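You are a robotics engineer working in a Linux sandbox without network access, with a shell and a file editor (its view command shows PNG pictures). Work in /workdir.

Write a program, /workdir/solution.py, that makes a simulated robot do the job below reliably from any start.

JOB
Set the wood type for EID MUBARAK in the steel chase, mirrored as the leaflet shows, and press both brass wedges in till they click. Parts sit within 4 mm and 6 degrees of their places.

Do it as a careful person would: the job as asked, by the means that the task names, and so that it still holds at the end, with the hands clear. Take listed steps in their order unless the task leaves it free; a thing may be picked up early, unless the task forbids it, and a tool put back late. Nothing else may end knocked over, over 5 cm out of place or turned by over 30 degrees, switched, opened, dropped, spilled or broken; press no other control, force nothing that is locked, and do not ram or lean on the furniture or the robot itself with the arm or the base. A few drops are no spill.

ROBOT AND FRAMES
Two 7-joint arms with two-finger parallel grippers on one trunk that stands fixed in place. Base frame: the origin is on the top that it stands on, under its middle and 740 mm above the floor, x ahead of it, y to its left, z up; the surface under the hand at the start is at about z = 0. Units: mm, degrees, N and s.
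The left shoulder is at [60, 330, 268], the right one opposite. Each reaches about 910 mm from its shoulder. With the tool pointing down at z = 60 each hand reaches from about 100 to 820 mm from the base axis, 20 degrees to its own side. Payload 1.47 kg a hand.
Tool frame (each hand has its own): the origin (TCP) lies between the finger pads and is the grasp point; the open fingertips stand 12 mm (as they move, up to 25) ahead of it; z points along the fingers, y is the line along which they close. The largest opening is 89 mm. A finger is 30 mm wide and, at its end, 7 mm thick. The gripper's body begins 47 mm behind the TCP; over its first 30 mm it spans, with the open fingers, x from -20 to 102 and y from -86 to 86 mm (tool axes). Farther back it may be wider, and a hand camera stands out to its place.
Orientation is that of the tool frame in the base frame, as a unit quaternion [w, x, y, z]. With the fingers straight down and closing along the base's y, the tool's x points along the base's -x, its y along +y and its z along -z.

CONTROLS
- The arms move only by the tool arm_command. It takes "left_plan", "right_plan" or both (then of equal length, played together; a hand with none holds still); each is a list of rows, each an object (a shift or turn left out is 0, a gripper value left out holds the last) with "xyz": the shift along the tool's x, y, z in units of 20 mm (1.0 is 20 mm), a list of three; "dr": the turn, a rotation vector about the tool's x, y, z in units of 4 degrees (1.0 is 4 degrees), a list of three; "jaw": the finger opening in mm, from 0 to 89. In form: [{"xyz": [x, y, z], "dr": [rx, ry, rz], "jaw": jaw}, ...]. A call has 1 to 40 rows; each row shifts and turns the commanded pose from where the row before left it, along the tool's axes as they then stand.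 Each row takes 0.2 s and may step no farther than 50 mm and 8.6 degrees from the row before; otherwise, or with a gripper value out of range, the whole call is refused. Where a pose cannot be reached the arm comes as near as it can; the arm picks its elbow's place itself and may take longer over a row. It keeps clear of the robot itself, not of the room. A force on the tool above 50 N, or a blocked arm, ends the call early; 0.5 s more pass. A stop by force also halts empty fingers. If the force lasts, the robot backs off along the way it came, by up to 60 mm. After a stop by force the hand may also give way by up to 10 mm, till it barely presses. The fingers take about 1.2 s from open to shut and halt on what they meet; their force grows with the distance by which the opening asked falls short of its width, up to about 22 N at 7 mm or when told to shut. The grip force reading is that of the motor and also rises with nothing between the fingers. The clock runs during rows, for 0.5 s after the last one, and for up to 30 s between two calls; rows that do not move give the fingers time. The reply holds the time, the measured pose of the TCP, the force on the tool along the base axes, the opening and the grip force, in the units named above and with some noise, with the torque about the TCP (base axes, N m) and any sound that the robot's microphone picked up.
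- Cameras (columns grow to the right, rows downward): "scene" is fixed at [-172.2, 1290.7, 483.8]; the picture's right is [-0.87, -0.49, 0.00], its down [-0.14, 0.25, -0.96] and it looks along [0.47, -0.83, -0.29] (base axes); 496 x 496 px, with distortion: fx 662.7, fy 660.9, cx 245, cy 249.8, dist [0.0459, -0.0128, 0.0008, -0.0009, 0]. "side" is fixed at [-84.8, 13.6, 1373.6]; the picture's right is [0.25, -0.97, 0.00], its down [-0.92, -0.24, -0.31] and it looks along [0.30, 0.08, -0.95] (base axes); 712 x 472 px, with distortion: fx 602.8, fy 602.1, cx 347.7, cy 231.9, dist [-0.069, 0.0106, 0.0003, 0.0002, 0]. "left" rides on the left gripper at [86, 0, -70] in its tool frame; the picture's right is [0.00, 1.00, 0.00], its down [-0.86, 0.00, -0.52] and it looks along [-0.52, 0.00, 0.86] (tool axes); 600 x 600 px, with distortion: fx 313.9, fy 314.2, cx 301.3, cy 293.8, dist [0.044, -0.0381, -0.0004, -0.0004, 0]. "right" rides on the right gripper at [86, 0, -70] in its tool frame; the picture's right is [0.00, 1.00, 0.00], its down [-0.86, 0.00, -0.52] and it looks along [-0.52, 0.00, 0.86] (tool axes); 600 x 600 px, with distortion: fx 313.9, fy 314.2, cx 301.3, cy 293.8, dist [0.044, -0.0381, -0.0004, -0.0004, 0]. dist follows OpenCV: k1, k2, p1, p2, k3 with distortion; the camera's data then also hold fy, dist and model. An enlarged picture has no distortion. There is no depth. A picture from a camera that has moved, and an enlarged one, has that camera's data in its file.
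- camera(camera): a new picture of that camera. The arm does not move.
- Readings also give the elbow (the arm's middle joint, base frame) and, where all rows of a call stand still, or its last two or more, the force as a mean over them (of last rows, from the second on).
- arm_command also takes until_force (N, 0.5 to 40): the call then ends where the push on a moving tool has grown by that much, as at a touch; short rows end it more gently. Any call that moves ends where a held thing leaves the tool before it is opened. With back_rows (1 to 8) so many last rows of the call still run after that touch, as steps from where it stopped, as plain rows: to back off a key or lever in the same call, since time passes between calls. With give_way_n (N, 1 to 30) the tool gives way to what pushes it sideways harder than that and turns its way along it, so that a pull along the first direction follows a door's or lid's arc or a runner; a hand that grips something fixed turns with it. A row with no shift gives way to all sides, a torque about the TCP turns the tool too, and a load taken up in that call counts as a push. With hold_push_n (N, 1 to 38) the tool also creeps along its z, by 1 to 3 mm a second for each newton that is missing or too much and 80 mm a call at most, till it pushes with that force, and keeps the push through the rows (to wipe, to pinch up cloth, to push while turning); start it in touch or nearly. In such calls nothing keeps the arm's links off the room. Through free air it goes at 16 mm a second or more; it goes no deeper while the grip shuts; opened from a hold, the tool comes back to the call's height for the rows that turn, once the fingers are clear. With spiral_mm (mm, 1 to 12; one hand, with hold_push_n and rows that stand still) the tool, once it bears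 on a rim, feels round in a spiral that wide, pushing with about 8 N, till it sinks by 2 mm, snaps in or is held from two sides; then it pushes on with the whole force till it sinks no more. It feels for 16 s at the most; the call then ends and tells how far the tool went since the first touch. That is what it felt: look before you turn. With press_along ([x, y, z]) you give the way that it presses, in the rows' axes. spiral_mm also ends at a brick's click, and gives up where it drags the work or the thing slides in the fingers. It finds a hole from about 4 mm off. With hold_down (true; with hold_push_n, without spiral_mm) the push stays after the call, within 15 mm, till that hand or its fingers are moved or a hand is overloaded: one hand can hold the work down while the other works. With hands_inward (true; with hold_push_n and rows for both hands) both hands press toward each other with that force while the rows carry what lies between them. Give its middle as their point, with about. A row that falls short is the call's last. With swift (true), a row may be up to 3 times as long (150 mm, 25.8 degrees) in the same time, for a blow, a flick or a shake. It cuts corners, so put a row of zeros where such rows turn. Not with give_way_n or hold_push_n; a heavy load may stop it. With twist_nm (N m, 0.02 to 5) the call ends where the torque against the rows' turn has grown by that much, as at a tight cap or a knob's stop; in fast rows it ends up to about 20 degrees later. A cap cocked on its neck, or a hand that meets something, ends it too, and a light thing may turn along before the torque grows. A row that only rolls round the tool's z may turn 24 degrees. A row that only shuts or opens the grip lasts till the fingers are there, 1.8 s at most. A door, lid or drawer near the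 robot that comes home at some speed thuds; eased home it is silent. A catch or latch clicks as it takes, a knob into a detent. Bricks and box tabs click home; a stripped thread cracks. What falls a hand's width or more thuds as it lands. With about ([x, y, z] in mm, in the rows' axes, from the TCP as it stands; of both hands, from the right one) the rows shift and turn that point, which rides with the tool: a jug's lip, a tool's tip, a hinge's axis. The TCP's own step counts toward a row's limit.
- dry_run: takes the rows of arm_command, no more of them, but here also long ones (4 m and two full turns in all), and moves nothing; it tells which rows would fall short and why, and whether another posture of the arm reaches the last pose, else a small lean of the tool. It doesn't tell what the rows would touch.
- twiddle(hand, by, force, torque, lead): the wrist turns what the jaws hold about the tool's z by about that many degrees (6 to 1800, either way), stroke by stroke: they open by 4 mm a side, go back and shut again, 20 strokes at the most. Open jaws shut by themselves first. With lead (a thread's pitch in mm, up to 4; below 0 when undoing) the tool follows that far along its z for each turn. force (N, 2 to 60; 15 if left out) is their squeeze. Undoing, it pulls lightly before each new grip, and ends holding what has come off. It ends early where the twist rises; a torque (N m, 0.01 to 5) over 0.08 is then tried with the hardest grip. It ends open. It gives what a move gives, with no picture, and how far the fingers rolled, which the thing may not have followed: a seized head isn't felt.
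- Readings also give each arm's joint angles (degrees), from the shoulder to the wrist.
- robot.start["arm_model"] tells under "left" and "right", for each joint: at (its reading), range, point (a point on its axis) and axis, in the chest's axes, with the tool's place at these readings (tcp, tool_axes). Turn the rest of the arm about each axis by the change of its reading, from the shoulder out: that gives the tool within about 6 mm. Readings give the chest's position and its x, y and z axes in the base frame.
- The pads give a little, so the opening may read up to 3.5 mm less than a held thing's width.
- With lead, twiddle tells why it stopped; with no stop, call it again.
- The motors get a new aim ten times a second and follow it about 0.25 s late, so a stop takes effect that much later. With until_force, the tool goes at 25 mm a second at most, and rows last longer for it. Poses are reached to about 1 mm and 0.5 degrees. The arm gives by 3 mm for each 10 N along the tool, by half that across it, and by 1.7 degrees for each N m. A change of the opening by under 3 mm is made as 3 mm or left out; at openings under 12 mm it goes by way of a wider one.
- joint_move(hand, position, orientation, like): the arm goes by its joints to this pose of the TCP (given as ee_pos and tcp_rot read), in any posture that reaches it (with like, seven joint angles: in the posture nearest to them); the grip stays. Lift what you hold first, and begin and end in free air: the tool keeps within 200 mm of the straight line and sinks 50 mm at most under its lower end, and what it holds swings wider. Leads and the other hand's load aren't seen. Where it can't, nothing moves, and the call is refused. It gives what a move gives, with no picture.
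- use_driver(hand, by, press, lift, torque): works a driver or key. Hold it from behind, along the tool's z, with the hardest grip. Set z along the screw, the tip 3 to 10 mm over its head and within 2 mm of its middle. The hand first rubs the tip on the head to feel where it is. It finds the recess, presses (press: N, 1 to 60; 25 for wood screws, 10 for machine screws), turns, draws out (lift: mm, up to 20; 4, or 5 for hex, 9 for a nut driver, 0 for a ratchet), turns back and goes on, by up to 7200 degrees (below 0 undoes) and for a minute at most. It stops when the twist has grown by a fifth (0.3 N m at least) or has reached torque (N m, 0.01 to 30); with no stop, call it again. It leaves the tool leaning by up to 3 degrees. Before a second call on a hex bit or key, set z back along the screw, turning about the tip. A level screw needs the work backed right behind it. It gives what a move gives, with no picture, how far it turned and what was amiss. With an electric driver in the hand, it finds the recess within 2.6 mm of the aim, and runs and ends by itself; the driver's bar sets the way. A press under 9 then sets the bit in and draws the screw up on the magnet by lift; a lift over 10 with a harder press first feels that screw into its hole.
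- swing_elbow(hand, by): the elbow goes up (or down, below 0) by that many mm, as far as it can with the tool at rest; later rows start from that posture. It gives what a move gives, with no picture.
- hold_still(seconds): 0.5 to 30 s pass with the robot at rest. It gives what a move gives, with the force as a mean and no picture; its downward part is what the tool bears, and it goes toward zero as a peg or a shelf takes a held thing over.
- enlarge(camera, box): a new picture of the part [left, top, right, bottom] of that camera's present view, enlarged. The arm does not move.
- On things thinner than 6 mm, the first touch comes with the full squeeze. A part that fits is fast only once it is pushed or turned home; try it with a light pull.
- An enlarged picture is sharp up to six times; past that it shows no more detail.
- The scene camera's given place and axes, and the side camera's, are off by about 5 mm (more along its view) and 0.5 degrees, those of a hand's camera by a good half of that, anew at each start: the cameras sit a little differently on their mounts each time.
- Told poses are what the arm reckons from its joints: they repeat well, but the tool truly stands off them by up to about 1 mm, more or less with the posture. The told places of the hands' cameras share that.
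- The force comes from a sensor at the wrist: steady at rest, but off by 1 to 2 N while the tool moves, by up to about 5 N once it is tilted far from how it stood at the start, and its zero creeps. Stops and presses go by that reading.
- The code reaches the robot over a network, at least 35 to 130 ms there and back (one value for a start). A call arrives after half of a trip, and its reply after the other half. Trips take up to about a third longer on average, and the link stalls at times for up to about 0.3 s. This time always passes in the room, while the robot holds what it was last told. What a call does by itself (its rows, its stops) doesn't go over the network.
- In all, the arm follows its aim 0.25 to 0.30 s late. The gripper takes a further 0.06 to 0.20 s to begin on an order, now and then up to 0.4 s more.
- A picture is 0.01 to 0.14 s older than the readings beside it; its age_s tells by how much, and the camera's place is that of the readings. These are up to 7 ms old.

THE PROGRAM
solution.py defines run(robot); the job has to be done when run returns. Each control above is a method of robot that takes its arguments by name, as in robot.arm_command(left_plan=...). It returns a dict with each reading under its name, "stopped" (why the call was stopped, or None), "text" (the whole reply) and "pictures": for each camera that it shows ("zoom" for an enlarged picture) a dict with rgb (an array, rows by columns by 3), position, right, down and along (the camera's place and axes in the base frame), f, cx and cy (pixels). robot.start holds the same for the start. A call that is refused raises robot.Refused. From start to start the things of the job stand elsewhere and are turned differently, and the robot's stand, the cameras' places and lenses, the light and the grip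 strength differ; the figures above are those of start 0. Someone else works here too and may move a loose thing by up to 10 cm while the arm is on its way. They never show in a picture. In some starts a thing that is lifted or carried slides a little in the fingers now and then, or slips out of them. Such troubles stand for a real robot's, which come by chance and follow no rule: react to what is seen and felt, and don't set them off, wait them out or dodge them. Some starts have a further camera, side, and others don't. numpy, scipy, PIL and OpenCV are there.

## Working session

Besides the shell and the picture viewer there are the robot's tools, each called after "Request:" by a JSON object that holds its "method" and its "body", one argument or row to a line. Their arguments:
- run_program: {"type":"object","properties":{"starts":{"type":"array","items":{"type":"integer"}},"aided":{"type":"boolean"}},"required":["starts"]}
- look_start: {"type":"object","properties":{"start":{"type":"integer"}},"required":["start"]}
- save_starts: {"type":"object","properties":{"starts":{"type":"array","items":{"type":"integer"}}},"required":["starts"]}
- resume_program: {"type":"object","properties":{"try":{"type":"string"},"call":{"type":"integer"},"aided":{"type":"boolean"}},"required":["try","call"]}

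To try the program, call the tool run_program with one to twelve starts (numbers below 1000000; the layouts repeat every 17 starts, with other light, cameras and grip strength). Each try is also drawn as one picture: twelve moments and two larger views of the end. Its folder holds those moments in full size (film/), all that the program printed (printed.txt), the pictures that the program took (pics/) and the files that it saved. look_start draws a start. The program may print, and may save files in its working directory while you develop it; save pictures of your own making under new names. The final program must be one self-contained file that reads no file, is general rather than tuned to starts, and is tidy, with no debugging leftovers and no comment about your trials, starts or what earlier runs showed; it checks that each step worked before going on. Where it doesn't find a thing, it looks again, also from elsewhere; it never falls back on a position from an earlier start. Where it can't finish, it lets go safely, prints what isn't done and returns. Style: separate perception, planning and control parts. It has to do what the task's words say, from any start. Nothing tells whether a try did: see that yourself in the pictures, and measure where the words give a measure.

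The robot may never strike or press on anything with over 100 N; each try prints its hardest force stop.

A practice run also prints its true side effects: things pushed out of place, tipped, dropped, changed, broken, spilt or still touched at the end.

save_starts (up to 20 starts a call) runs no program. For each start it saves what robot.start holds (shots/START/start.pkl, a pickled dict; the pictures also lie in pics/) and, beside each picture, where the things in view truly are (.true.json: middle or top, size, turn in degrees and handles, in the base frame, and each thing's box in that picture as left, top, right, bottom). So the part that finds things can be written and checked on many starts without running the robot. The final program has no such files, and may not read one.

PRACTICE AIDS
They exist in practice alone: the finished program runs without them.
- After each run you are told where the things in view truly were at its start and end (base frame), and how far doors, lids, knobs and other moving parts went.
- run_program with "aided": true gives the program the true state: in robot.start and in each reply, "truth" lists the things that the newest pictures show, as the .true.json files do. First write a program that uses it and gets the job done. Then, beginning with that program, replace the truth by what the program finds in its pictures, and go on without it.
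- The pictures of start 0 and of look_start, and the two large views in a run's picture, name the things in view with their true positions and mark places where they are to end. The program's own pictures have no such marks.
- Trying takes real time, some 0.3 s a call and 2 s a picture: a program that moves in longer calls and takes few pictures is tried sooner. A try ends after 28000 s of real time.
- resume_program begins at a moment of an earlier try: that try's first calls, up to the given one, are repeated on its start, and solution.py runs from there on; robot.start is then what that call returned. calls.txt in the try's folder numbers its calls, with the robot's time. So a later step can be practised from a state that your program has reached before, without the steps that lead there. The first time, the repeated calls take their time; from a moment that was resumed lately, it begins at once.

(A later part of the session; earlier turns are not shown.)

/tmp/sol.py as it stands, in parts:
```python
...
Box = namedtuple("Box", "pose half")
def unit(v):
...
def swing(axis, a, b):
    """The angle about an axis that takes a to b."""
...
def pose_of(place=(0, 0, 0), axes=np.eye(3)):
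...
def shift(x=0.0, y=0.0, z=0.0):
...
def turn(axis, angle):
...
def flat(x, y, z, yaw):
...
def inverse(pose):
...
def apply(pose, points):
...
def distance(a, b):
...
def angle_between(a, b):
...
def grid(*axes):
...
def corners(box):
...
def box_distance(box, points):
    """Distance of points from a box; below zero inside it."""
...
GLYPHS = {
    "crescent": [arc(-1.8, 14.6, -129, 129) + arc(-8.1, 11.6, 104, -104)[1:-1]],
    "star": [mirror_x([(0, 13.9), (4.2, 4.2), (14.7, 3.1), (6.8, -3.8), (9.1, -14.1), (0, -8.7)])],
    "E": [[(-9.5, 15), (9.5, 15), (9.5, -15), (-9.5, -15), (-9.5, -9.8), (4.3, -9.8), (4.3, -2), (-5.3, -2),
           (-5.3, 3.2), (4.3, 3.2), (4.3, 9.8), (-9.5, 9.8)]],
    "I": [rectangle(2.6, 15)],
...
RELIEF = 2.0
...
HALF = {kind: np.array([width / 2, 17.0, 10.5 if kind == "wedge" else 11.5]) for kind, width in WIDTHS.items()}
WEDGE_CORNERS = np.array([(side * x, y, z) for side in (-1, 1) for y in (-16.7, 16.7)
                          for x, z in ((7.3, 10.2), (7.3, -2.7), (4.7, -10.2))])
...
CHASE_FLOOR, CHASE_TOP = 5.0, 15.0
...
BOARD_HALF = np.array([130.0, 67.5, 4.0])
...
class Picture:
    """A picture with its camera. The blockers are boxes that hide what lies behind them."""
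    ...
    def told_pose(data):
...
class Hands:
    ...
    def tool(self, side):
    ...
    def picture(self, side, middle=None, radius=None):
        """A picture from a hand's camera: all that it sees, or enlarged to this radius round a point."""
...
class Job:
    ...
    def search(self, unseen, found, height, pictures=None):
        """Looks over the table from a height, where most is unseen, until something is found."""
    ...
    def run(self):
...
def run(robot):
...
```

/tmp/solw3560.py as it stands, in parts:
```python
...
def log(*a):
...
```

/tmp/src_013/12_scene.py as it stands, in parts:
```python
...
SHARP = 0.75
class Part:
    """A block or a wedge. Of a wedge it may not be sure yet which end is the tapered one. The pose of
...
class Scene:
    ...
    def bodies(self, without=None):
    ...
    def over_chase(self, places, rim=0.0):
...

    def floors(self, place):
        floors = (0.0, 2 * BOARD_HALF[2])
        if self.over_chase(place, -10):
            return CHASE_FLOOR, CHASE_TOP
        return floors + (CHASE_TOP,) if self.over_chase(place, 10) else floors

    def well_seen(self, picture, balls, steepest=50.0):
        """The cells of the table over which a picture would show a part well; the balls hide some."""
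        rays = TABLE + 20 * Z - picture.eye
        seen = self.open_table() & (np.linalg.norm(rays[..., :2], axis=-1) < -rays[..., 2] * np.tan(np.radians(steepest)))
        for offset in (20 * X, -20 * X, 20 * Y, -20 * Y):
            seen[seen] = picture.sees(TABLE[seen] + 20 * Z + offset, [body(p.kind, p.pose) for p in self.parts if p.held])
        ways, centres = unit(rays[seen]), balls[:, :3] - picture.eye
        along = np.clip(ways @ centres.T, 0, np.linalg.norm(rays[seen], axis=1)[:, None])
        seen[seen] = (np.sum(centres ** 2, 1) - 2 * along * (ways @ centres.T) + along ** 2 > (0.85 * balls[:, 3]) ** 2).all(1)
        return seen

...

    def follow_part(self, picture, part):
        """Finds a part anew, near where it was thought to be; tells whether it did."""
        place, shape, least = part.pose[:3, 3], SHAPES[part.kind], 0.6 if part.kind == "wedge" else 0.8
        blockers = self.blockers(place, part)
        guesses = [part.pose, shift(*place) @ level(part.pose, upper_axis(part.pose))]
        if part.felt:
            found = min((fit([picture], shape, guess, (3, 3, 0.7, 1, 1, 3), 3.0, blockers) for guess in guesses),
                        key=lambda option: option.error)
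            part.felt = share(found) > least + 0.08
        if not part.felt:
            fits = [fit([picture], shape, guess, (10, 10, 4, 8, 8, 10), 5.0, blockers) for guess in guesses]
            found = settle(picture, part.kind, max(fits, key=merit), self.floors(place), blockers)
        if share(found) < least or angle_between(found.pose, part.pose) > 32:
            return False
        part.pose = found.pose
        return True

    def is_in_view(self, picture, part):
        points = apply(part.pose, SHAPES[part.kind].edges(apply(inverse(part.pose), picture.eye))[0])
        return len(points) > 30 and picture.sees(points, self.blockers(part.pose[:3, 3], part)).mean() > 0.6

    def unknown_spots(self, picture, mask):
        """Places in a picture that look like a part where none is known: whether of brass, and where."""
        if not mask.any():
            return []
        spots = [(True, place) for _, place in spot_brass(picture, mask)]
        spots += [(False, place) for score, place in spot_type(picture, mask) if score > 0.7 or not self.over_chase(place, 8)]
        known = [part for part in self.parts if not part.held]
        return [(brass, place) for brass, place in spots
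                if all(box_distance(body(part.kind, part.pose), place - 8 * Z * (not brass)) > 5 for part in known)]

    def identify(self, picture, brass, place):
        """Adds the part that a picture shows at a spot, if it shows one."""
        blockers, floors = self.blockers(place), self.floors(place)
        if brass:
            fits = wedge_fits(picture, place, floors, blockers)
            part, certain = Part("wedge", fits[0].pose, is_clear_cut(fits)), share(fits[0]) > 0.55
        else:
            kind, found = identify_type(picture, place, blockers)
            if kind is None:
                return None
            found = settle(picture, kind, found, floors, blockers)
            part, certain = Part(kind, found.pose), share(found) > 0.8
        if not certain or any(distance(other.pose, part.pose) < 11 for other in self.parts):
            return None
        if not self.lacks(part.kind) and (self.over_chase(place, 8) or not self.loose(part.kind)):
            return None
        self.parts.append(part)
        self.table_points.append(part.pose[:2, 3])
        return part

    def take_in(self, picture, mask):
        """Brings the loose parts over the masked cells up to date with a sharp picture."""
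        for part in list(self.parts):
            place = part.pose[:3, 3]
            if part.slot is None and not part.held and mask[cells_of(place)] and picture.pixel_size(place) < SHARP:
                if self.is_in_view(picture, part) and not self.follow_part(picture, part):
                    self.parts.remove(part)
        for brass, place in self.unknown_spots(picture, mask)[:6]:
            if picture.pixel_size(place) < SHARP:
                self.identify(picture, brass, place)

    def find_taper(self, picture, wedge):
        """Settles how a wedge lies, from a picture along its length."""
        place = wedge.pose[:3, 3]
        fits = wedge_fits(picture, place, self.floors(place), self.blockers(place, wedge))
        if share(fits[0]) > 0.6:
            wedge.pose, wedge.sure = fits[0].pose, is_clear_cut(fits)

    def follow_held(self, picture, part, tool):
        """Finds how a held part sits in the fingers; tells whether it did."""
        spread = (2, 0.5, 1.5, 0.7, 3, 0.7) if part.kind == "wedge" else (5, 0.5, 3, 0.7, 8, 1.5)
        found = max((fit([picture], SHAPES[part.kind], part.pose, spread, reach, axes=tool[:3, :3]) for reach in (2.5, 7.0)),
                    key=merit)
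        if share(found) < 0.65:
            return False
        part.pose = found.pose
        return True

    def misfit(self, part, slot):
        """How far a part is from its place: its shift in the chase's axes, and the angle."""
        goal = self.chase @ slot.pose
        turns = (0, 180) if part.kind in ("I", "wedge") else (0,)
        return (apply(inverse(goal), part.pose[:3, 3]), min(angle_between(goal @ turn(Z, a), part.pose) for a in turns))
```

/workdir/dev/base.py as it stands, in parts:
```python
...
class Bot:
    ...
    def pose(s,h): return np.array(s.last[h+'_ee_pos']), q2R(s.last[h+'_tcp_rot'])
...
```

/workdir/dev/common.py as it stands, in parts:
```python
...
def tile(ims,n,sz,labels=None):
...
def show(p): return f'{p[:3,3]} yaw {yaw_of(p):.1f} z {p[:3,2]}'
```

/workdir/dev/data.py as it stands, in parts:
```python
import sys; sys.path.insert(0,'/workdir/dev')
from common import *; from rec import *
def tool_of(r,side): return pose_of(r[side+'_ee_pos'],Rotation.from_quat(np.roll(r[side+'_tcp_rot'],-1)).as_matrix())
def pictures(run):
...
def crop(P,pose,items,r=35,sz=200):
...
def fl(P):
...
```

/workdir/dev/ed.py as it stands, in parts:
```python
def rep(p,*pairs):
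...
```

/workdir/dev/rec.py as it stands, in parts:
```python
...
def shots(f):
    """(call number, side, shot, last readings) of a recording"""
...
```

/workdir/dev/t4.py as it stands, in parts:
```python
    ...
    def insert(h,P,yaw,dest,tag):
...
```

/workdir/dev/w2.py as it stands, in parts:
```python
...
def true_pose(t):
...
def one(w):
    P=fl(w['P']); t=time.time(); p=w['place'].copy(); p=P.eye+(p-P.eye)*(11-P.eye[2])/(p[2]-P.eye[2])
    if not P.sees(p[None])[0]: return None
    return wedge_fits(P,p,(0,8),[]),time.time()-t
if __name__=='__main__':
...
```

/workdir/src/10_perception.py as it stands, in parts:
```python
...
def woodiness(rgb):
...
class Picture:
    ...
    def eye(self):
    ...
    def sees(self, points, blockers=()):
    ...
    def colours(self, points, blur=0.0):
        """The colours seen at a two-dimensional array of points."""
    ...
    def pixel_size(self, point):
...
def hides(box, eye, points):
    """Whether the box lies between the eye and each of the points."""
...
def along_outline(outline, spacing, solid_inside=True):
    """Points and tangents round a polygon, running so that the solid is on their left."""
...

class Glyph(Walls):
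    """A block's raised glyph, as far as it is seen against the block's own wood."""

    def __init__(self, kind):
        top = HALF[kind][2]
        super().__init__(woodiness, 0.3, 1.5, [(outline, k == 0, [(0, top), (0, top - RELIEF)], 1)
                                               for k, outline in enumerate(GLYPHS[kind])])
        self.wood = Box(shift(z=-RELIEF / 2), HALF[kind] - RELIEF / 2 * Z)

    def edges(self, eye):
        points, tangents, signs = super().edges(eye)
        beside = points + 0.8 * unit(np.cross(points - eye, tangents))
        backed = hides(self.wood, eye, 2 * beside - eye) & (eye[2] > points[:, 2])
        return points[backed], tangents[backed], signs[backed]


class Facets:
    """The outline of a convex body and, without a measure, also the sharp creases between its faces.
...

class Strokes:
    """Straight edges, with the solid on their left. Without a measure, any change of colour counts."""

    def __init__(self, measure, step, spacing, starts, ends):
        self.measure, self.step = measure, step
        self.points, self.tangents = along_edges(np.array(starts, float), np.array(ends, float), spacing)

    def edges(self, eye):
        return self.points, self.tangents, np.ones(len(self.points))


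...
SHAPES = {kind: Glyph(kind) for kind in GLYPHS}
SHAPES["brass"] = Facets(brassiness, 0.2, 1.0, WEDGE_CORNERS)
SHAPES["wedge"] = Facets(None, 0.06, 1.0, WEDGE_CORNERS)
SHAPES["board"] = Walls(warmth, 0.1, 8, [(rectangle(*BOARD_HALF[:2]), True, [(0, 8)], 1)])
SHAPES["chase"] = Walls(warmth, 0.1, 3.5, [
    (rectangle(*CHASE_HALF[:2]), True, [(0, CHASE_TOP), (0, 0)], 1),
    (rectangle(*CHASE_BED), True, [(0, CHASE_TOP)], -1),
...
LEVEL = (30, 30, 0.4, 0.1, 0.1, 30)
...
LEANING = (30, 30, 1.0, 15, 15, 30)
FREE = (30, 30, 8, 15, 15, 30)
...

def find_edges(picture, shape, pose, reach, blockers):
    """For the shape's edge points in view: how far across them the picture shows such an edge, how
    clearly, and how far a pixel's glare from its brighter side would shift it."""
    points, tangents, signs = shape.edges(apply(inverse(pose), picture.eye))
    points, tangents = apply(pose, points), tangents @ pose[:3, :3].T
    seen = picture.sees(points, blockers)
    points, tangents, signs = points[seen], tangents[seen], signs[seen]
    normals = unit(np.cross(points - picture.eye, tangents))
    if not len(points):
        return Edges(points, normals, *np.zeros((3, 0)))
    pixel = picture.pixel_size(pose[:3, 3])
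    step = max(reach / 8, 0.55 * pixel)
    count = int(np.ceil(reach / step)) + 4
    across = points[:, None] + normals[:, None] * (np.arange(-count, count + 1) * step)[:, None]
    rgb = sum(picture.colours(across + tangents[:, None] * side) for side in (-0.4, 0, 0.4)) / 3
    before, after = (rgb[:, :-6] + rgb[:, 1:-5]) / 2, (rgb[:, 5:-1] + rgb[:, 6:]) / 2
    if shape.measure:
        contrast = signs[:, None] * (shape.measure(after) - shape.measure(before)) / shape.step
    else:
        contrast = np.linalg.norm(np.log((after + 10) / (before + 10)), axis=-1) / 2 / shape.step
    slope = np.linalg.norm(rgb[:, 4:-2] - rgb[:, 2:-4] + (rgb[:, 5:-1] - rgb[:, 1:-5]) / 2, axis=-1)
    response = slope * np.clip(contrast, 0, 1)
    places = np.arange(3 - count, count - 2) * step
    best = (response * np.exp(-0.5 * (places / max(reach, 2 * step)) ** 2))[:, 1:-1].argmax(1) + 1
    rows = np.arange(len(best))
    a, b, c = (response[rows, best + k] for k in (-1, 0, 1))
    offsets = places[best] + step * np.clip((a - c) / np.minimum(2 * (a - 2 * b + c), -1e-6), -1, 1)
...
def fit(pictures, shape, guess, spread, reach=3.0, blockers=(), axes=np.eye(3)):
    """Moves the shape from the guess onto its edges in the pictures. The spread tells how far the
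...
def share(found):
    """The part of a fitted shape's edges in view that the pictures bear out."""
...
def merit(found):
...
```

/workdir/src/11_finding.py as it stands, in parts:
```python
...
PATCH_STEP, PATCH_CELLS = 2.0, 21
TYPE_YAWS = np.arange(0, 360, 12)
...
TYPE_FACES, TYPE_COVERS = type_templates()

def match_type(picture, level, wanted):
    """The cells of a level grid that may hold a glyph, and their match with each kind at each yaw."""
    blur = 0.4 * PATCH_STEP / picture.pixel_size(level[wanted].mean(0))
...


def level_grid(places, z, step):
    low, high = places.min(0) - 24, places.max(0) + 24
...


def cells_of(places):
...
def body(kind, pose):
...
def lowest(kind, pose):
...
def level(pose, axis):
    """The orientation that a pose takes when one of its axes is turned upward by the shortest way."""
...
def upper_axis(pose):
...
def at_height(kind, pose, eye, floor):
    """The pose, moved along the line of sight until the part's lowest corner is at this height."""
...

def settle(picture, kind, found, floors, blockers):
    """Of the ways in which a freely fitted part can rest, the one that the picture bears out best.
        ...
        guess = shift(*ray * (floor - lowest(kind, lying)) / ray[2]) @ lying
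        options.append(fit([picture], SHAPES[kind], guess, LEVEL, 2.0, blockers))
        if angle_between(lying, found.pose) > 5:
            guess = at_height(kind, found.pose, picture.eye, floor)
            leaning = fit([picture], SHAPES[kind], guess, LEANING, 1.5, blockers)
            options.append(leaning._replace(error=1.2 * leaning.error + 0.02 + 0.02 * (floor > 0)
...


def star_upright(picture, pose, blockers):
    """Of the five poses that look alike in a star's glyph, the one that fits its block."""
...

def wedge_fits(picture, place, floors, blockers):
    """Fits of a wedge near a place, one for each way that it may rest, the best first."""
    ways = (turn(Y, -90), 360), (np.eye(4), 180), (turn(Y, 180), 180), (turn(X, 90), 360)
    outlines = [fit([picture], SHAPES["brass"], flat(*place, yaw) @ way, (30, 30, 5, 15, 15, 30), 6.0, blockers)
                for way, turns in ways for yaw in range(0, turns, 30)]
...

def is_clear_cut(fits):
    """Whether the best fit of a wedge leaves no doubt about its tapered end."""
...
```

View /tmp/b.png

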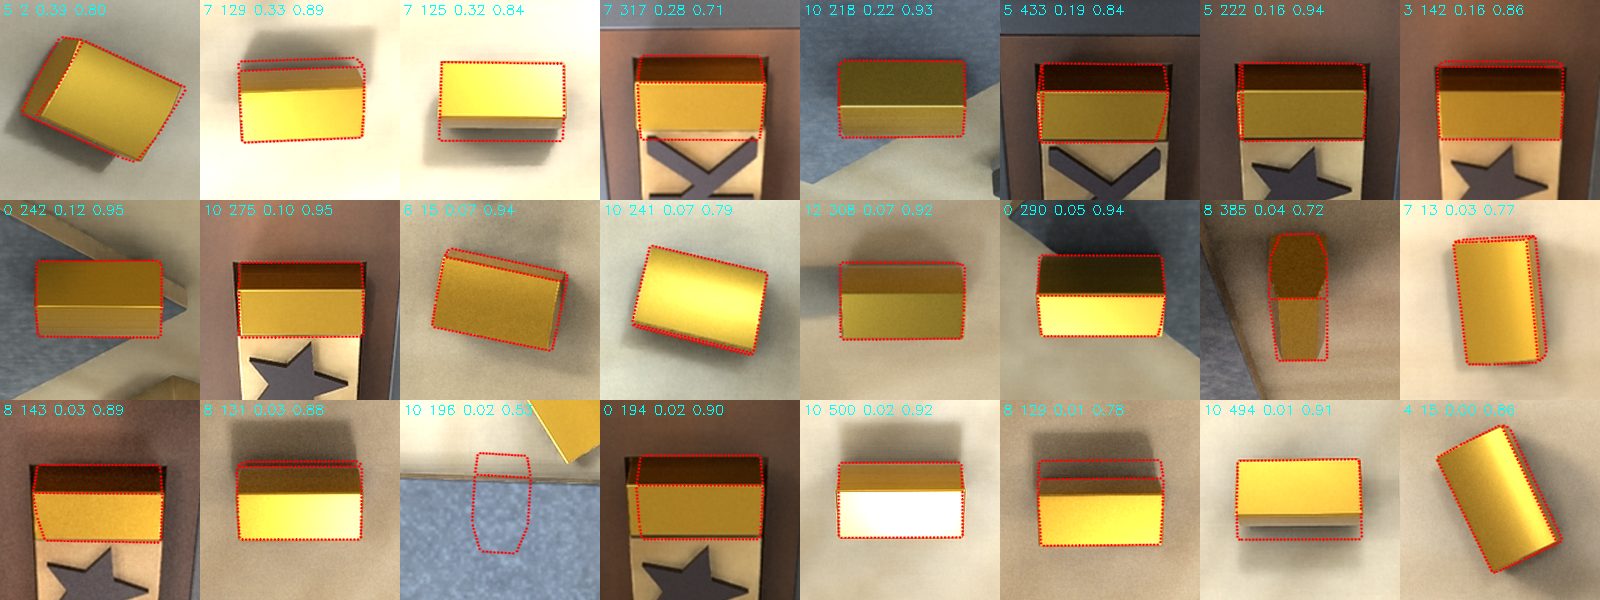

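```bash
cd /workdir && python3 - <<'E'
import sys; sys.path.insert(0,'/workdir/dev')
from ed import rep
rep('10_perception.py','''class Strokes:
''','''class Block(Facets):
    """The edges of a block's wood and the rim of its glyph. Any change of colour counts, so it also
    serves where the ink shines."""

    def __init__(self, kind):
        super().__init__(None, 0.06, 1.5, corners(wood_of(kind)))
        rims = [along_outline(outline, 1.5) for outline in GLYPHS[kind]]
        self.rim, self.tangents = map(np.concatenate, zip(*rims))
        self.rim += HALF[kind] * Z

    def edges(self, eye):
        points, tangents, _ = super().edges(eye)
        if unit(eye - self.rim[0])[2] > 0.25:
            points, tangents = np.vstack([points, self.rim]), np.vstack([tangents, self.tangents])
        return points, tangents, np.ones(len(points))


class Strokes:
''','''        self.wood = Box(shift(z=-RELIEF / 2), HALF[kind] - RELIEF / 2 * Z)
''','''        self.wood = wood_of(kind)
''','''class Glyph(Walls):''','''def wood_of(kind):
    return Box(shift(z=-RELIEF / 2), HALF[kind] - RELIEF / 2 * Z)


class Glyph(Walls):''','''SHAPES["brass"] = Facets(brassiness, 0.2, 1.0, WEDGE_CORNERS)
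SHAPES["wedge"] = Facets(None, 0.06, 1.0, WEDGE_CORNERS)
''','''SHAPES["wedge"] = Facets(None, 0.06, 1.0, WEDGE_CORNERS)
SECOND_SHAPES = {kind: Block(kind) for kind in GLYPHS}
SECOND_SHAPES["wedge"] = Facets(brassiness, 0.2, 1.0, WEDGE_CORNERS)
''')
rep('11_finding.py','SHAPES["brass"]','SECOND_SHAPES["wedge"]',
'''def settle(picture, kind, found, floors, blockers):''','''def settle(picture, kind, found, floors, blockers, shapes=SHAPES):''',
'options.append(fit([picture], SHAPES[kind], guess, LEVEL','options.append(fit([picture], shapes[kind], guess, LEVEL',
'leaning = fit([picture], SHAPES[kind], guess, LEANING','leaning = fit([picture], shapes[kind], guess, LEANING',
('def match_type(','def level_grid('),'''def match_type(picture, plane, wanted, kinds=tuple(GLYPHS)):
    """The cells of a plane grid that may hold a glyph, and their match with each kind at each yaw."""
    blur = 0.4 * PATCH_STEP / picture.pixel_size(plane[wanted].mean(0))
    view = woodiness(picture.colours(plane, blur))
    view -= view.mean()
    busy = cv2.blur(view ** 2, (13, 13)) - cv2.blur(view, (13, 13)) ** 2 > 0.08 ** 2
    windows = np.lib.stride_tricks.sliding_window_view(np.pad(view, PATCH_CELLS // 2, "edge"), (PATCH_CELLS,) * 2)
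    patches = windows[wanted & busy].reshape(-1, PATCH_CELLS ** 2)
    chosen = np.repeat([kind in kinds for kind in GLYPHS], len(TYPE_YAWS))
    faces, covers = TYPE_FACES[:, chosen], TYPE_COVERS[:, chosen]
    scatter = np.maximum(patches ** 2 @ covers - (patches @ covers) ** 2, 0) + 0.08 ** 2
    return plane[wanted & busy], (patches @ faces / np.sqrt(scatter)).reshape(-1, len(kinds), len(TYPE_YAWS))


''','''def wedge_fits(''','''def tumbled_guesses(picture, kind, places):
    """Poses near the places in which a block's glyph, tilted in any way, matches; the best first."""
    cells = grid(*[np.arange(-40, 40.1, PATCH_STEP)] * 2, [0])[:, :, 0]
    wanted = np.abs(cells).max(-1) <= 18
    slants = [np.eye(4)] + [turn(apply(turn(Z, heading), X), slant)
                            for slant, count in ((28, 6), (46, 10), (60, 14)) for heading in np.arange(count) * 360 / count]
    guesses = []
    for place, slant in itertools.product(places, slants):
        sight = unit(picture.eye - place)
        hinge = unit(np.cross(Z, sight))
        plane = shift(*place) @ turn(hinge, swing(hinge, Z, sight)) @ slant
        if plane[2, 2] > -0.3:
            middles, matches = match_type(picture, apply(plane, cells), wanted, [kind])
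            if matches.max(initial=0) > 0.6:
                cell, _, k = np.unravel_index(matches.argmax(), matches.shape)
                face = pose_of(middles[cell], plane[:3, :3]) @ turn(Z, TYPE_YAWS[k]) @ shift(z=-HALF[kind][2])
                guesses.append((matches.max(), face))
    return [pose for _, pose in sorted(guesses, key=lambda guess: -guess[0])]


def identify_tumbled(picture, kind, guess, floors, blockers):
    """The fit of a block that may lean or lie on its side, if both its glyph and its wood are there; else None."""
    guess = at_height(kind, guess, picture.eye, min(floors))
    found = fit([picture], SHAPES[kind], guess, (30, 30, 10, 20, 20, 30), 4.0, blockers)
    if share(found) < 0.75 or found.seen < 0.45 * len(SHAPES[kind].signs):
        return None
    centre = shift(0, -1.6, 0)
    alike = [found.pose @ centre @ turn(Z, 72 * k) @ inverse(centre) for k in range(5 if kind == "star" else 1)]
    found = max((fit([picture], SECOND_SHAPES[kind], pose, FREE, 3.0, blockers) for pose in alike), key=merit)
    found = settle(picture, kind, found, floors, blockers, SECOND_SHAPES)
    return found if share(found) > 0.75 else None


def track(picture, kind, pose, floors, blockers, shapes):
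    """The fit of a part that lies within some millimetres of a pose."""
    levelled = shift(*pose[:3, 3]) @ level(pose, upper_axis(pose))
    fits = []
    for offset, guess in itertools.product((0 * X, 4 * X, -4 * X, 4 * Y, -4 * Y), (pose, levelled)):
        fits.append(fit([picture], shapes[kind], shift(*offset) @ guess, (10, 10, 4, 8, 8, 10), 4.0, blockers))
        if guess is levelled and kind != "wedge" and max(map(share, fits)) > 0.9:
            break
    return settle(picture, kind, max(fits, key=merit), floors, blockers, shapes)


def wedge_fits(''')
rep('12_scene.py',('    def follow_part(','    def is_in_view('),'''    def follow_part(self, picture, part):
        """Finds a part anew, near where it was thought to be; tells whether it did."""
        kind, place = part.kind, part.pose[:3, 3]
        blockers = self.blockers(place, part)
        levelled = shift(*place) @ level(part.pose, upper_axis(part.pose))
        for felt, shapes in itertools.product((True, False)[not part.felt:], (SHAPES, SECOND_SHAPES)):
            if felt:
                found = min((fit([picture], shapes[kind], guess, (3, 3, 0.7, 1, 1, 3), 3.0, blockers)
                             for guess in (part.pose, levelled)), key=lambda option: option.error)
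            else:
                found = track(picture, kind, part.pose, self.floors(place, part), blockers, shapes)
            least = 0.74 if shapes[kind].measure is None else 0.8
            if share(found) > least + 0.06 * felt and angle_between(found.pose, part.pose) < 32:
                if kind != "wedge" or shows_brass(picture, found.pose, blockers):
                    part.pose, part.felt = found.pose, felt
                    return True
        return False

''',('    def floors(','    def well_seen('),'''    def floors(self, place, without=None):
        """The heights at which a part's lowest corner may be at a place."""
        floors = [] if self.over_chase(place, -10) else [0.0, 2 * BOARD_HALF[2]]
        if self.over_chase(place, 10):
            floors += [CHASE_FLOOR, CHASE_TOP] if self.over_chase(place, -10) else [CHASE_TOP]
        below = [part for part in self.parts if part is not without and not part.held
                 and box_distance(body(part.kind, part.pose), np.r_[place[:2], part.pose[2, 3]]) < 5]
        return floors + [corners(body(part.kind, part.pose))[:, 2].max() for part in below[:1]]

''',('    def is_in_view(','    def unknown_spots('),'''    def is_in_view(self, picture, part):
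        shape = SHAPES[part.kind] if part.pose[2, 2] > 0.9 else SECOND_SHAPES[part.kind]
        points = apply(part.pose, shape.edges(apply(inverse(part.pose), picture.eye))[0])
        return len(points) > 30 and picture.sees(points, self.blockers(part.pose[:3, 3], part)).mean() > 0.6

''','''part, certain = Part("wedge", fits[0].pose, is_clear_cut(fits)), share(fits[0]) > 0.55''',
'''part = Part("wedge", fits[0].pose, is_clear_cut(fits))
            certain = share(fits[0]) > 0.6 and shows_brass(picture, part.pose, blockers)''',
('    def take_in(','    def misfit('),'''    def take_in(self, picture, mask):
        """Brings the parts over the masked cells up to date with a sharp picture; gives those seen again."""
        seen = []
        for part in list(self.parts):
            place = part.pose[:3, 3]
            if part.held or not mask[cells_of(place)] or picture.pixel_size(place) > SHARP:
                continue
            if self.is_in_view(picture, part):
                if self.follow_part(picture, part):
                    seen.append(part)
                elif part.slot is None:
                    self.parts.remove(part)
        for brass, place in self.unknown_spots(picture, mask)[:6]:
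            if picture.pixel_size(place) < SHARP:
                self.identify(picture, brass, place)
        return seen

    def find_tumbled(self, picture, kind, near, radius):
        """Adds a block of this kind that leans or lies on its side near a place, if the picture shows one."""
        places = grid(*[np.arange(-radius, radius + 1, 36)] * 2, [22]).reshape(-1, 3) + near * (1, 1, 0)
        known = self.bodies()
        guesses = [guess for guess in tumbled_guesses(picture, kind, places[picture.sees(places)])
                   if not any(hides(box, picture.eye, apply(guess, [HALF[kind] * Z - 3 * Z]))[0]
                              and distance(box.pose, guess) < 18 for box in known)]
        fits = [identify_tumbled(picture, kind, guess, self.floors(guess[:3, 3]), self.blockers(guess[:3, 3]))
                for guess in guesses[:16]]
        fits = [found for found in fits if found and all(distance(box.pose, found.pose) > 11 for box in known)]
        if fits:
            self.parts.append(Part(kind, max(fits, key=merit).pose))

    def find_taper(self, picture, wedge):
        """Settles how a wedge lies, from a picture along its length."""
        place = wedge.pose[:3, 3]
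        fits = wedge_fits(picture, place, self.floors(place, wedge), self.blockers(place, wedge))
        if share(fits[0]) > 0.7:
            wedge.pose, wedge.sure, wedge.felt = fits[0].pose, is_clear_cut(fits), False

    def follow_held(self, picture, part, tool):
        """Finds how a held part sits in the fingers; tells whether it did. A wedge that may as well be
        the other way up is no longer sure."""
        spread = (2, 0.5, 1.5, 0.7, 5, 0.7) if part.kind == "wedge" else (5, 0.5, 3, 0.7, 8, 1.5)

        def best_fit(shape, guess):
            return max((fit([picture], shape, guess, spread, reach, axes=tool[:3, :3]) for reach in (2.5, 7.0)), key=merit)

        found = best_fit(SHAPES[part.kind], part.pose)
        if part.kind == "wedge":
            part.sure &= merit(found) > merit(best_fit(SHAPES["wedge"], part.pose @ turn(Y, 180)))
        if share(found) < 0.65:
            found = best_fit(SECOND_SHAPES[part.kind], part.pose)
        if share(found) < 0.65:
            return False
        part.pose = found.pose
        return True

''')
rep('11_finding.py','''def is_clear_cut(''','''def shows_brass(picture, pose, blockers):
    """Whether a good part of a wedge's outline has brass inside it."""
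    edges = find_edges(picture, SECOND_SHAPES["wedge"], pose, 3.0, blockers)
    return edges.weights.sum() > 0.3 * max(len(edges.weights), 25)


def is_clear_cut(''')
E
cat > dev/f3.py <<'E'
import sys; sys.path.insert(0,'/workdir/dev')
from data import *
ims=[];labs=[];C={}
def pic(run,n):
    C[run]=C.get(run) or pictures(run); return fl([p for p in C[run] if p.n<=n][-1])
def fol(run,n,kind,pose,felt=False):
    P=pic(run,n); S=Scene(); part=Part(kind,pose); part.felt=felt; S.parts=[part]; t=time.time(); ok=S.follow_part(P,part)
    print(run,n,kind,ok,part.felt,show(part.pose),'%.1fs'%(time.time()-t)); ims.append(crop(P,pose,[(SECOND_SHAPES[kind] if kind!='wedge' else SHAPES[kind],part.pose,(255,0,0))],32,260)); labs.append('%s %d'%(run[4:],n))
fol('013_start8',282,'wedge',flat(756,582,10.3,-142)@turn(X,180))
fol('013_start8',291,'wedge',flat(756,582,10.3,-142)@turn(X,180))
fol('013_start4',162,'M',flat(149.2,-245.4,11.5,80.7))
fol('013_start4',169,'M',flat(149.2,-245.4,11.5,80.7))
fol('013_start6',115,'wedge',flat(416,192,9.5,-111.7),True)
fol('013_start6',131,'wedge',flat(431.9,16.4,13,78.4),True)
import replay as rp
ch=[l for l in open('runs/013_start1/log.txt') if 'follow_chase pic => True' in l][-1]; import re
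m=re.search(r'\((\S+) (\S+) \S+ yaw (\S+)',ch)
for n in [p.n for p in pictures('013_start1') if 50<p.n<75][:6]:
    P=pic('013_start1',n); S=Scene(); S.chase=flat(float(m[1]),float(m[2]),0,float(m[3])); t=time.time()
    S.find_tumbled(P,'E',np.array([367,107,0.]),108); print(n,'%.2f'%P.pixel_size(np.array([371,135,25])),[show(p.pose) for p in S.parts],'%.1fs'%(time.time()-t))
    ims.append(crop(P,shift(371,135,25),[(SECOND_SHAPES['E'],p.pose,(255,0,0)) for p in S.parts],40,260)); labs.append(str(n))
wr('/tmp/a.png',tile(ims,6,260,labs))
E
OMP_NUM_THREADS=1 python3 dev/f3.py
```

```text
013_start8 282 wedge True False [754.07 584.33  17.98] yaw -141.8 z [ 0. -0. -1.] 0.2s
013_start8 291 wedge False False [756.  582.   10.3] yaw -142.0 z [-0.  0. -1.] 0.3s
013_start4 162 M False False [ 149.2 -245.4   11.5] yaw 80.7 z [0. 0. 1.] 0.3s
013_start4 169 M True False [ 149.03 -243.79   11.36] yaw 81.0 z [ 0. -0.  1.] 0.3s
013_start6 115 wedge True True [415.42 191.05   9.16] yaw -110.9 z [0.   0.01 1.  ] 0.0s
013_start6 131 wedge True True [431.37  17.29  12.35] yaw 78.3 z [0.   0.01 1.  ] 0.0s
53 0.38 [] 4.2s
55 0.76 [] 4.7s
56 0.33 [] 2.4s
57 0.30 ['[371.37 135.57  25.29] yaw -62.8 z [-0.52  0.01  0.85]'] 2.8s
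59 0.73 ['[371.58 134.5   25.08] yaw -63.2 z [-0.52  0.01  0.86]'] 4.8s
60 0.32 ['[371.75 134.79  25.08] yaw -62.9 z [-0.52  0.01  0.86]'] 4.0s
```

View /tmp/a.png

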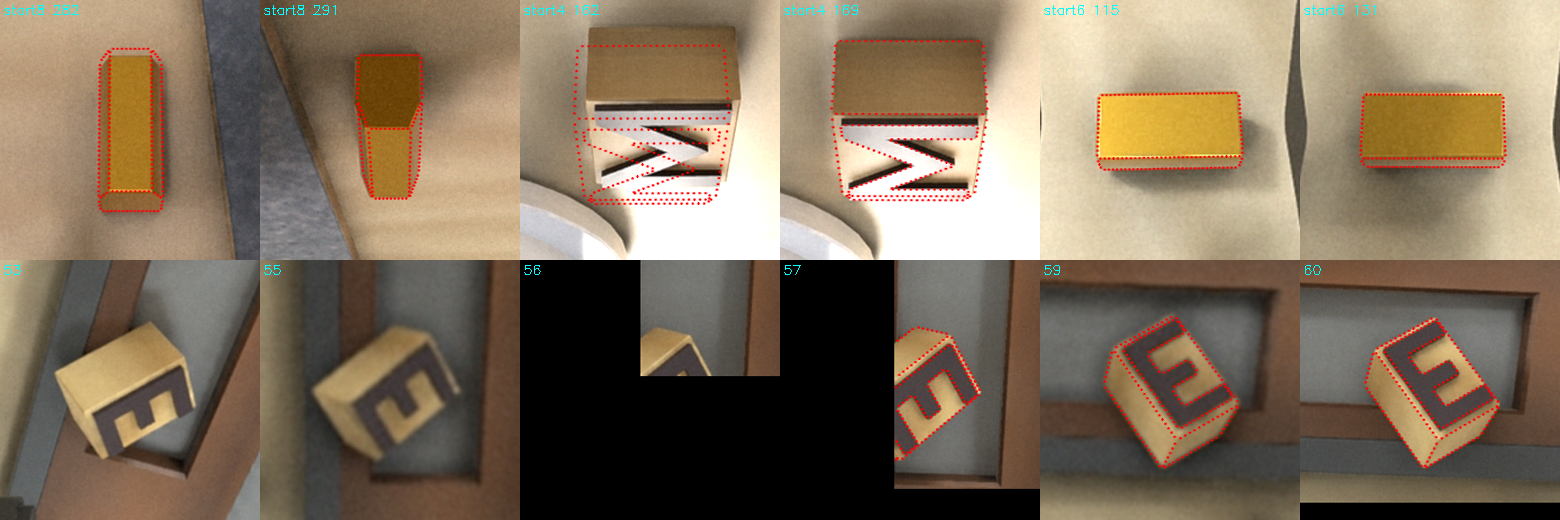

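```bash
cd /workdir && python3 - <<'E'
import sys; sys.path.insert(0,'/workdir/dev')
from ed import rep
rep('10_perception.py','''def find_edges(picture, shape, pose, reach, blockers):
    """For the shape's edge points in view: how far across them the picture shows such an edge, how
    clearly, and how far a pixel's glare from its brighter side would shift it."""
    points, tangents, signs = shape.edges(apply(inverse(pose), picture.eye))
    points, tangents = apply(pose, points), tangents @ pose[:3, :3].T
    seen = picture.sees(points, blockers)
    points, tangents, signs = points[seen], tangents[seen], signs[seen]
    normals = unit(np.cross(points - picture.eye, tangents))
''','''def edges_in_view(picture, shape, pose, blockers):
    points, tangents, signs = shape.edges(apply(inverse(pose), picture.eye))
    points, tangents = apply(pose, points), tangents @ pose[:3, :3].T
    seen = picture.sees(points, blockers)
    return points[seen], tangents[seen], unit(np.cross(points - picture.eye, tangents))[seen], signs[seen]


def contrast_of(shape, signs, before, after):
    """How well colours on the two sides of edge points suit the shape; 1 or more is well."""
    if shape.measure:
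        return signs[:, None] * (shape.measure(after) - shape.measure(before)) / shape.step
    return np.linalg.norm(np.log((after + 10) / (before + 10)), axis=-1) / 2 / shape.step


def slide(picture, shape, pose, reach, blockers):
    """The pose, shifted level to where the picture shows most of the shape's edges."""
    points, _, normals, signs = edges_in_view(picture, shape, pose, blockers)
    if not len(points):
        return pose
    offsets = grid(*[np.linspace(-reach, reach, 21)] * 2, [0]).reshape(-1, 3)
    before, after = (picture.colours((points + side * normals)[:, None] + offsets) for side in (-0.7, 0.7))
    scores = np.tanh(contrast_of(shape, signs, before, after).clip(0) / 2).mean(0)
    return shift(*offsets[np.argmax(scores - 0.004 * np.linalg.norm(offsets, axis=1))]) @ pose


def find_edges(picture, shape, pose, reach, blockers):
    """For the shape's edge points in view: how far across them the picture shows such an edge, how
    clearly, and how far a pixel's glare from its brighter side would shift it."""
    points, tangents, normals, signs = edges_in_view(picture, shape, pose, blockers)
''','''    if shape.measure:
        contrast = signs[:, None] * (shape.measure(after) - shape.measure(before)) / shape.step
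    else:
        contrast = np.linalg.norm(np.log((after + 10) / (before + 10)), axis=-1) / 2 / shape.step
''','''    contrast = contrast_of(shape, signs, before, after)
''','Facets(None, 0.06, 1.0, WEDGE_CORNERS)','Facets(None, 0.05, 1.0, WEDGE_CORNERS)')
rep('11_finding.py',('def settle(','def star_upright('),'''def settle(picture, kind, found, floors, blockers, shapes=SHAPES):
    """Of the ways in which a freely fitted part can rest, the one that the picture bears out best.
    Its error is raised where that way is an unusual one; the floors map heights to such a rise."""
    up = upper_axis(found.pose)
    face = apply(found.pose, up * HALF[kind])
    lying = shift(*face) @ level(found.pose, up) @ shift(*-up * HALF[kind])
    ray, options = face - picture.eye, []
    for floor, doubt in floors.items():
        guess = shift(*ray * (floor - lowest(kind, lying)) / ray[2]) @ lying
        resting = fit([picture], shapes[kind], guess, LEVEL, 2.0, blockers)
        options.append(resting._replace(error=resting.error + doubt))
        if angle_between(lying, found.pose) > 5:
            guess = at_height(kind, found.pose, picture.eye, floor)
            leaning = fit([picture], shapes[kind], guess, LEANING, 1.5, blockers)
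            options.append(leaning._replace(error=1.2 * leaning.error + 0.02 + 0.02 * (floor > 0) + doubt
                                            + 0.02 * max(abs(lowest(kind, leaning.pose) - floor) - 1, 0)))
    return min(options, key=lambda option: option.error)


''',('def track(','def wedge_fits('),'''def track(picture, kind, pose, floors, blockers, shapes):
    """The fit of a part that lies within some millimetres of a pose."""
    guesses = [pose, shift(*pose[:3, 3]) @ level(pose, upper_axis(pose))]
    guesses += [slide(picture, shapes[kind], guess, 8.0, blockers) for guess in guesses]
    fits = [fit([picture], shapes[kind], guess, (10, 10, 4, 8, 8, 10), reach, blockers)
            for guess, reach in zip(guesses, (5.0, 5.0, 2.0, 2.0))]
    return settle(picture, kind, max(fits, key=merit), floors, blockers, shapes)


''')
rep('12_scene.py',('    def floors(','    def well_seen('),'''    def floors(self, place, without=None):
        """The heights at which a part's lowest corner may be at a place, each with a doubt about it."""
        if self.over_chase(place, -10):
            floors = {CHASE_FLOOR: 0.0, CHASE_TOP: 0.0}
        else:
            off_board = min((box_distance(Box(board, BOARD_HALF + 100 * Z), place) for board in self.boards), default=99)
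            floors = {0.0: 0.08 * (off_board < -15), 2 * BOARD_HALF[2]: 0.04 * len(self.boards) * (off_board > 15)}
            if self.over_chase(place, 10):
                floors[CHASE_TOP] = 0.0
        for part in self.parts:
            box = body(part.kind, part.pose)
            if part is not without and not part.held and box_distance(box, np.r_[place[:2], part.pose[2, 3]]) < 5:
                floors[corners(box)[:, 2].max()] = 0.02
        return floors

''','least = 0.74 if shapes[kind].measure is None else 0.8','least = 0.7 if shapes[kind].measure is None else 0.8')
E
sed -i 's/(0,8),\[\]/{0:0,8:0},[]/' dev/w2.py; sed -i 's/\[:6\]:/[:0]:/' dev/f3.py; OMP_NUM_THREADS=1 python3 dev/f3.py
cat > dev/w5.py <<'E'
# follow_part on wedges from perturbed good poses
import sys; sys.path.insert(0,'/workdir/dev')
from w2 import *
R=pk('/tmp/wfits.pkl'); rng=np.random.default_rng(1); out=[]; ims=[];labs=[]
for w,r in zip(sel,R):
    if not r or w['what']!='follow_part': continue
    if w['truth'] and not(w['tilt']<30 and w['n']>100):
        g=true_pose(w['truth'])
    elif w['tilt']<3 and w['place'][2]<13.5 and not (w['run']=='013_start6' and w['n']>300): g=flat(*w['place'][:2],10.5,w['yaw'])
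    else: continue
    S=Scene(); part=Part('wedge',shift(*rng.normal(0,2,2))@g); S.parts=[part]; P=fl(w['P'])
    if not S.is_in_view(P,part): continue
    ok=S.follow_part(P,part); dz=part.pose[2,3]-g[2,3]; a=angle_between(part.pose,g); d=distance(part.pose,g); out.append((ok,abs(dz),a,d))
    if not ok or abs(dz)>3.5 or a>6: ims.append(crop(P,g,[(SHAPES['wedge'],part.pose,(255,0,0))],28,200)); labs.append('%s %d %d dz%.0f a%.0f'%(w['run'][9:],w['n'],ok,dz,a))
o=np.array(out); print(len(o),o[:,0].sum(),np.percentile(o[:,1:],(50,90,97),axis=0),len(ims))
wr('/tmp/a.png',tile(ims[:24],8,200,labs))
E
OMP_NUM_THREADS=1 python3 dev/w5.py
```

```text
013_start8 282 wedge True False [754.07 584.33  17.98] yaw -141.8 z [ 0. -0. -1.] 0.1s
013_start8 291 wedge False False [756.  582.   10.3] yaw -142.0 z [-0.  0. -1.] 0.2s
013_start4 162 M False False [ 149.2 -245.4   11.5] yaw 80.7 z [0. 0. 1.] 0.2s
013_start4 169 M True False [ 149.03 -243.79   11.36] yaw 81.0 z [ 0. -0.  1.] 0.2s
013_start6 115 wedge True True [415.42 191.05   9.16] yaw -110.9 z [0.   0.01 1.  ] 0.0s
013_start6 131 wedge True True [431.37  17.29  12.35] yaw 78.3 z [0.   0.01 1.  ] 0.0s
103 94.0 [[0.28 0.3  1.04]
 [0.52 1.22 2.64]
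 [0.81 9.03 5.98]] 16
```

View /tmp/a.png

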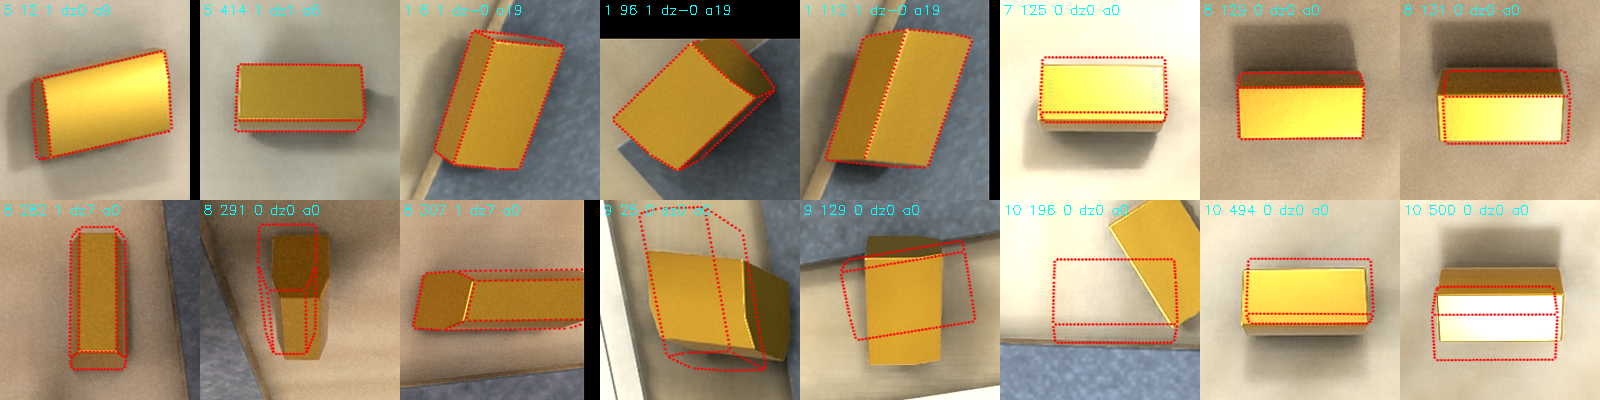

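```bash
cd /workdir && cat > dev/f4.py <<'E'
import sys; sys.path.insert(0,'/workdir/dev')
from data import *
C={}
def pic(run,n):
    C[run]=C.get(run) or pictures(run); return fl([p for p in C[run] if p.n<=n][-1])
of=sol.fit
def tf(pics,shape,guess,spread,reach=3.,*a,**k):
    f=of(pics,shape,guess,spread,reach,*a,**k); print('   ',reach,guess[:3,3].round(1),'->',f.pose[:3,3].round(1),'ang %.0f sh %.2f err %.2f seen %d'%(angle_between(f.pose,guess),share(f),f.error,f.seen)); return f
sol.fit=tf
for run,n,kind,pose,sh in (('013_start8',282,'wedge',flat(756,582,10.3,-142)@turn(X,180),SHAPES),('013_start8',129,'wedge',flat(545,208.6,10.3,73.2),SHAPES),('013_start4',162,'M',flat(149.2,-245.4,11.5,80.7),SECOND_SHAPES)):
    print(run,n); P=pic(run,n); f=track(P,kind,pose,{0:0,8:0},[],sh)
    if kind=='wedge': e=find_edges(P,SECOND_SHAPES['wedge'],f.pose,3.,[]); print('brass',e.weights.mean())
E
python3 dev/f4.py
```

```text
013_start8 282
    5.0 [756.  582.   10.3] -> [754.5 583.9  15.5] ang 1 sh 0.88 err 0.11 seen 177
    5.0 [756.  582.   10.3] -> [754.5 583.9  15.5] ang 1 sh 0.88 err 0.11 seen 177
    2.0 [755.2 582.8  10.3] -> [754.5 584.   15.7] ang 1 sh 0.87 err 0.12 seen 177
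    2.0 [755.2 582.8  10.3] -> [754.5 584.   15.7] ang 1 sh 0.87 err 0.12 seen 177
    2.0 [755.5 582.5  10.2] -> [755.2 583.   10.4] ang 0 sh 0.92 err 0.17 seen 177
    2.0 [753.8 584.6  18.2] -> [754.1 584.3  18. ] ang 0 sh 0.89 err 0.14 seen 177
brass 0.9895924964547157
013_start8 129
    5.0 [545.  208.6  10.3] -> [545.  209.3   7.3] ang 3 sh 0.99 err 0.05 seen 139
    5.0 [545.  208.6  10.3] -> [545.  209.3   7.3] ang 3 sh 0.99 err 0.05 seen 139
    2.0 [545.  208.6  10.3] -> [545.  209.3   7.3] ang 3 sh 0.99 err 0.05 seen 139
    2.0 [545.  208.6  10.3] -> [545.  209.3   7.3] ang 3 sh 0.99 err 0.05 seen 139
    2.0 [544.9 208.8  10.2] -> [544.4 208.4  10.4] ang 0 sh 0.66 err 0.26 seen 135
    2.0 [544.2 205.9  18.2] -> [545.2 205.6  18.2] ang 0 sh 0.52 err 0.33 seen 135
brass 0.9247700602692717
013_start4 162
    5.0 [ 149.2 -245.4   11.5] -> [ 152.7 -241.2   10. ] ang 7 sh 0.43 err 0.39 seen 238
    5.0 [ 149.2 -245.4   11.5] -> [ 152.7 -241.2   10. ] ang 7 sh 0.43 err 0.39 seen 238
    2.0 [ 152.4 -239.    11.5] -> [ 152.3 -242.8    8.5] ang 1 sh 0.87 err 0.13 seen 242
    2.0 [ 152.4 -239.    11.5] -> [ 152.3 -242.8    8.5] ang 1 sh 0.87 err 0.13 seen 242
    2.0 [ 152.8 -238.7   11.5] -> [ 152.8 -239.2   11.3] ang 2 sh 0.69 err 0.27 seen 241
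    2.0 [ 154.3 -227.1   19.5] -> [ 153.9 -227.    19.5] ang 0 sh 0.47 err 0.37 seen 240
```

```bash
cd /workdir && cat dev/rec.py | head -20; cat > dev/f5.py <<'E'
import sys; sys.path.insert(0,'/workdir/dev')
from data import *
for run in ('013_start4','013_start8','013_start10'):
    told={}; D=[]
    for n,side,shot,r in shots(f'runs/{run}/rec.pkl'):
        T=tool_of(r,side); m=inverse(T)@Picture.told_pose(shot); told.setdefault(side,m)
        D.append((n,distance(m,told[side]),angle_between(m,told[side]),shot.get('age_s',-1)))
    D=np.array(D); print(run,np.percentile(D[:,1:],(50,90,99,100),axis=0).T, [tuple(d.round(2)) for d in D if d[0] in (162,169,282,129)])
E
python3 dev/f5.py;  awk '$1>=157 && $1<=169' runs/013_start4/log.txt | grep -E "      \. " | sed -E 's/ +/ /g; s/stopped in//' | cut -c1-150
```

```text
import pickle,zlib
def records(f):
    out=[]
    with open(f,'rb') as h:
        while True:
            try: out.append(pickle.loads(zlib.decompress(pickle.load(h))))
            except EOFError: return out
def shots(f):
    """(call number, side, shot, last readings) of a recording"""
    out=[]; n=0
    for name,k,r in records(f):
        if isinstance(r,str): continue
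        if name=='start':
            last=r; out+=[(0,s,r['pictures'][s],r) for s in('left','right')]; continue
        n+=1
        if name in('camera','enlarge'):
            if k['camera'] in('left','right'): out.append((n,k['camera'],list(r['pictures'].values())[0],last))
        elif 't' in r and name!='dry_run': last=r
    return out
013_start4 [[2.06 2.53 2.95 3.06]
 [0.16 0.29 0.39 0.49]
 [0.03 0.04 0.05 0.05]] [(np.float64(162.0), np.float64(2.75), np.float64(0.49), np.float64(0.02)), (np.float64(169.0), np.float64(2.13), np.float64(0.12), np.float64(0.03))]
013_start8 [[2.02 2.44 2.76 3.17]
 [0.1  0.18 0.3  0.33]
 [0.11 0.13 0.13 0.13]] [(np.float64(129.0), np.float64(0.95), np.float64(0.01), np.float64(0.11)), (np.float64(162.0), np.float64(1.93), np.float64(0.12), np.float64(0.11)), (np.float64(282.0), np.float64(2.31), np.float64(0.08), np.float64(0.13))]
013_start10 [[0.57 1.29 1.55 1.71]
 [0.23 0.29 0.35 0.38]
 [0.11 0.12 0.13 0.13]] []
 157 243.1 . joi right n=0 [514.5, -184.9, 163.1] o=46.9 F [0.2, 0.3, -0.1] q [3, 6, 17, 121, -7, 54, 146] 
 158 246.4 . joi right n=0 [122.3, -675.1, 326.6] o=46.9 F [0.2, 0.3, -0.3] q [-79, -25, -1, 125, 0, 80, 141] 
 159 248.3 . joi left n=0 [413.1, 331.5, 603.9] o=41.6 F [1.8, 1.7, -1.4] q [-26, -24, 0, 88, 37, 101, -112] 
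 160 251.0 . joi left n=0 [536.3, -165.1, 155.4] o=41.6 F [0.9, 0.4, -0.2] q [11, 56, 60, 71, -48, 68, -121] 
 161 252.9 . joi left n=0 [154.2, -206.7, 102.4] o=41.6 F [1.2, 1.0, -0.6] q [1, 54, 76, 128, -84, 32, -148] 
 162 252.9 . enlarge {'camera': 'left', 'box': [156, 104, 452, 400]}
 163 255.1 . joi left n=0 [155.3, -158.8, 54.6] o=41.6 F [0.5, 0.2, -0.1] q [11, 40, 66, 128, -58, 35, -130] 
 164 257.5 . joi left n=0 [141.9, -128.6, 174.2] o=42.0 F [0.5, 0.4, -0.4] q [38, -2, 37, 131, 19, 45, -72] 
 165 257.5 . camera {'camera': 'left'}
 166 257.5 . enlarge {'camera': 'left', 'box': [63, 60, 303, 300]}
 167 260.9 . joi left n=0 [277.6, 58.9, 356.8] o=41.6 F [0.4, 0.6, 0.5] q [51, -25, 0, 120, 0, 85, -27] 
 168 264.4 . joi left n=0 [155.0, -204.1, 102.9] o=41.6 F [0.6, 1.0, -0.2] q [88, 14, -5, 131, 57, 11, 110] 
 169 264.4 . enlarge {'camera': 'left', 'box': [155, 104, 451, 400]}
```

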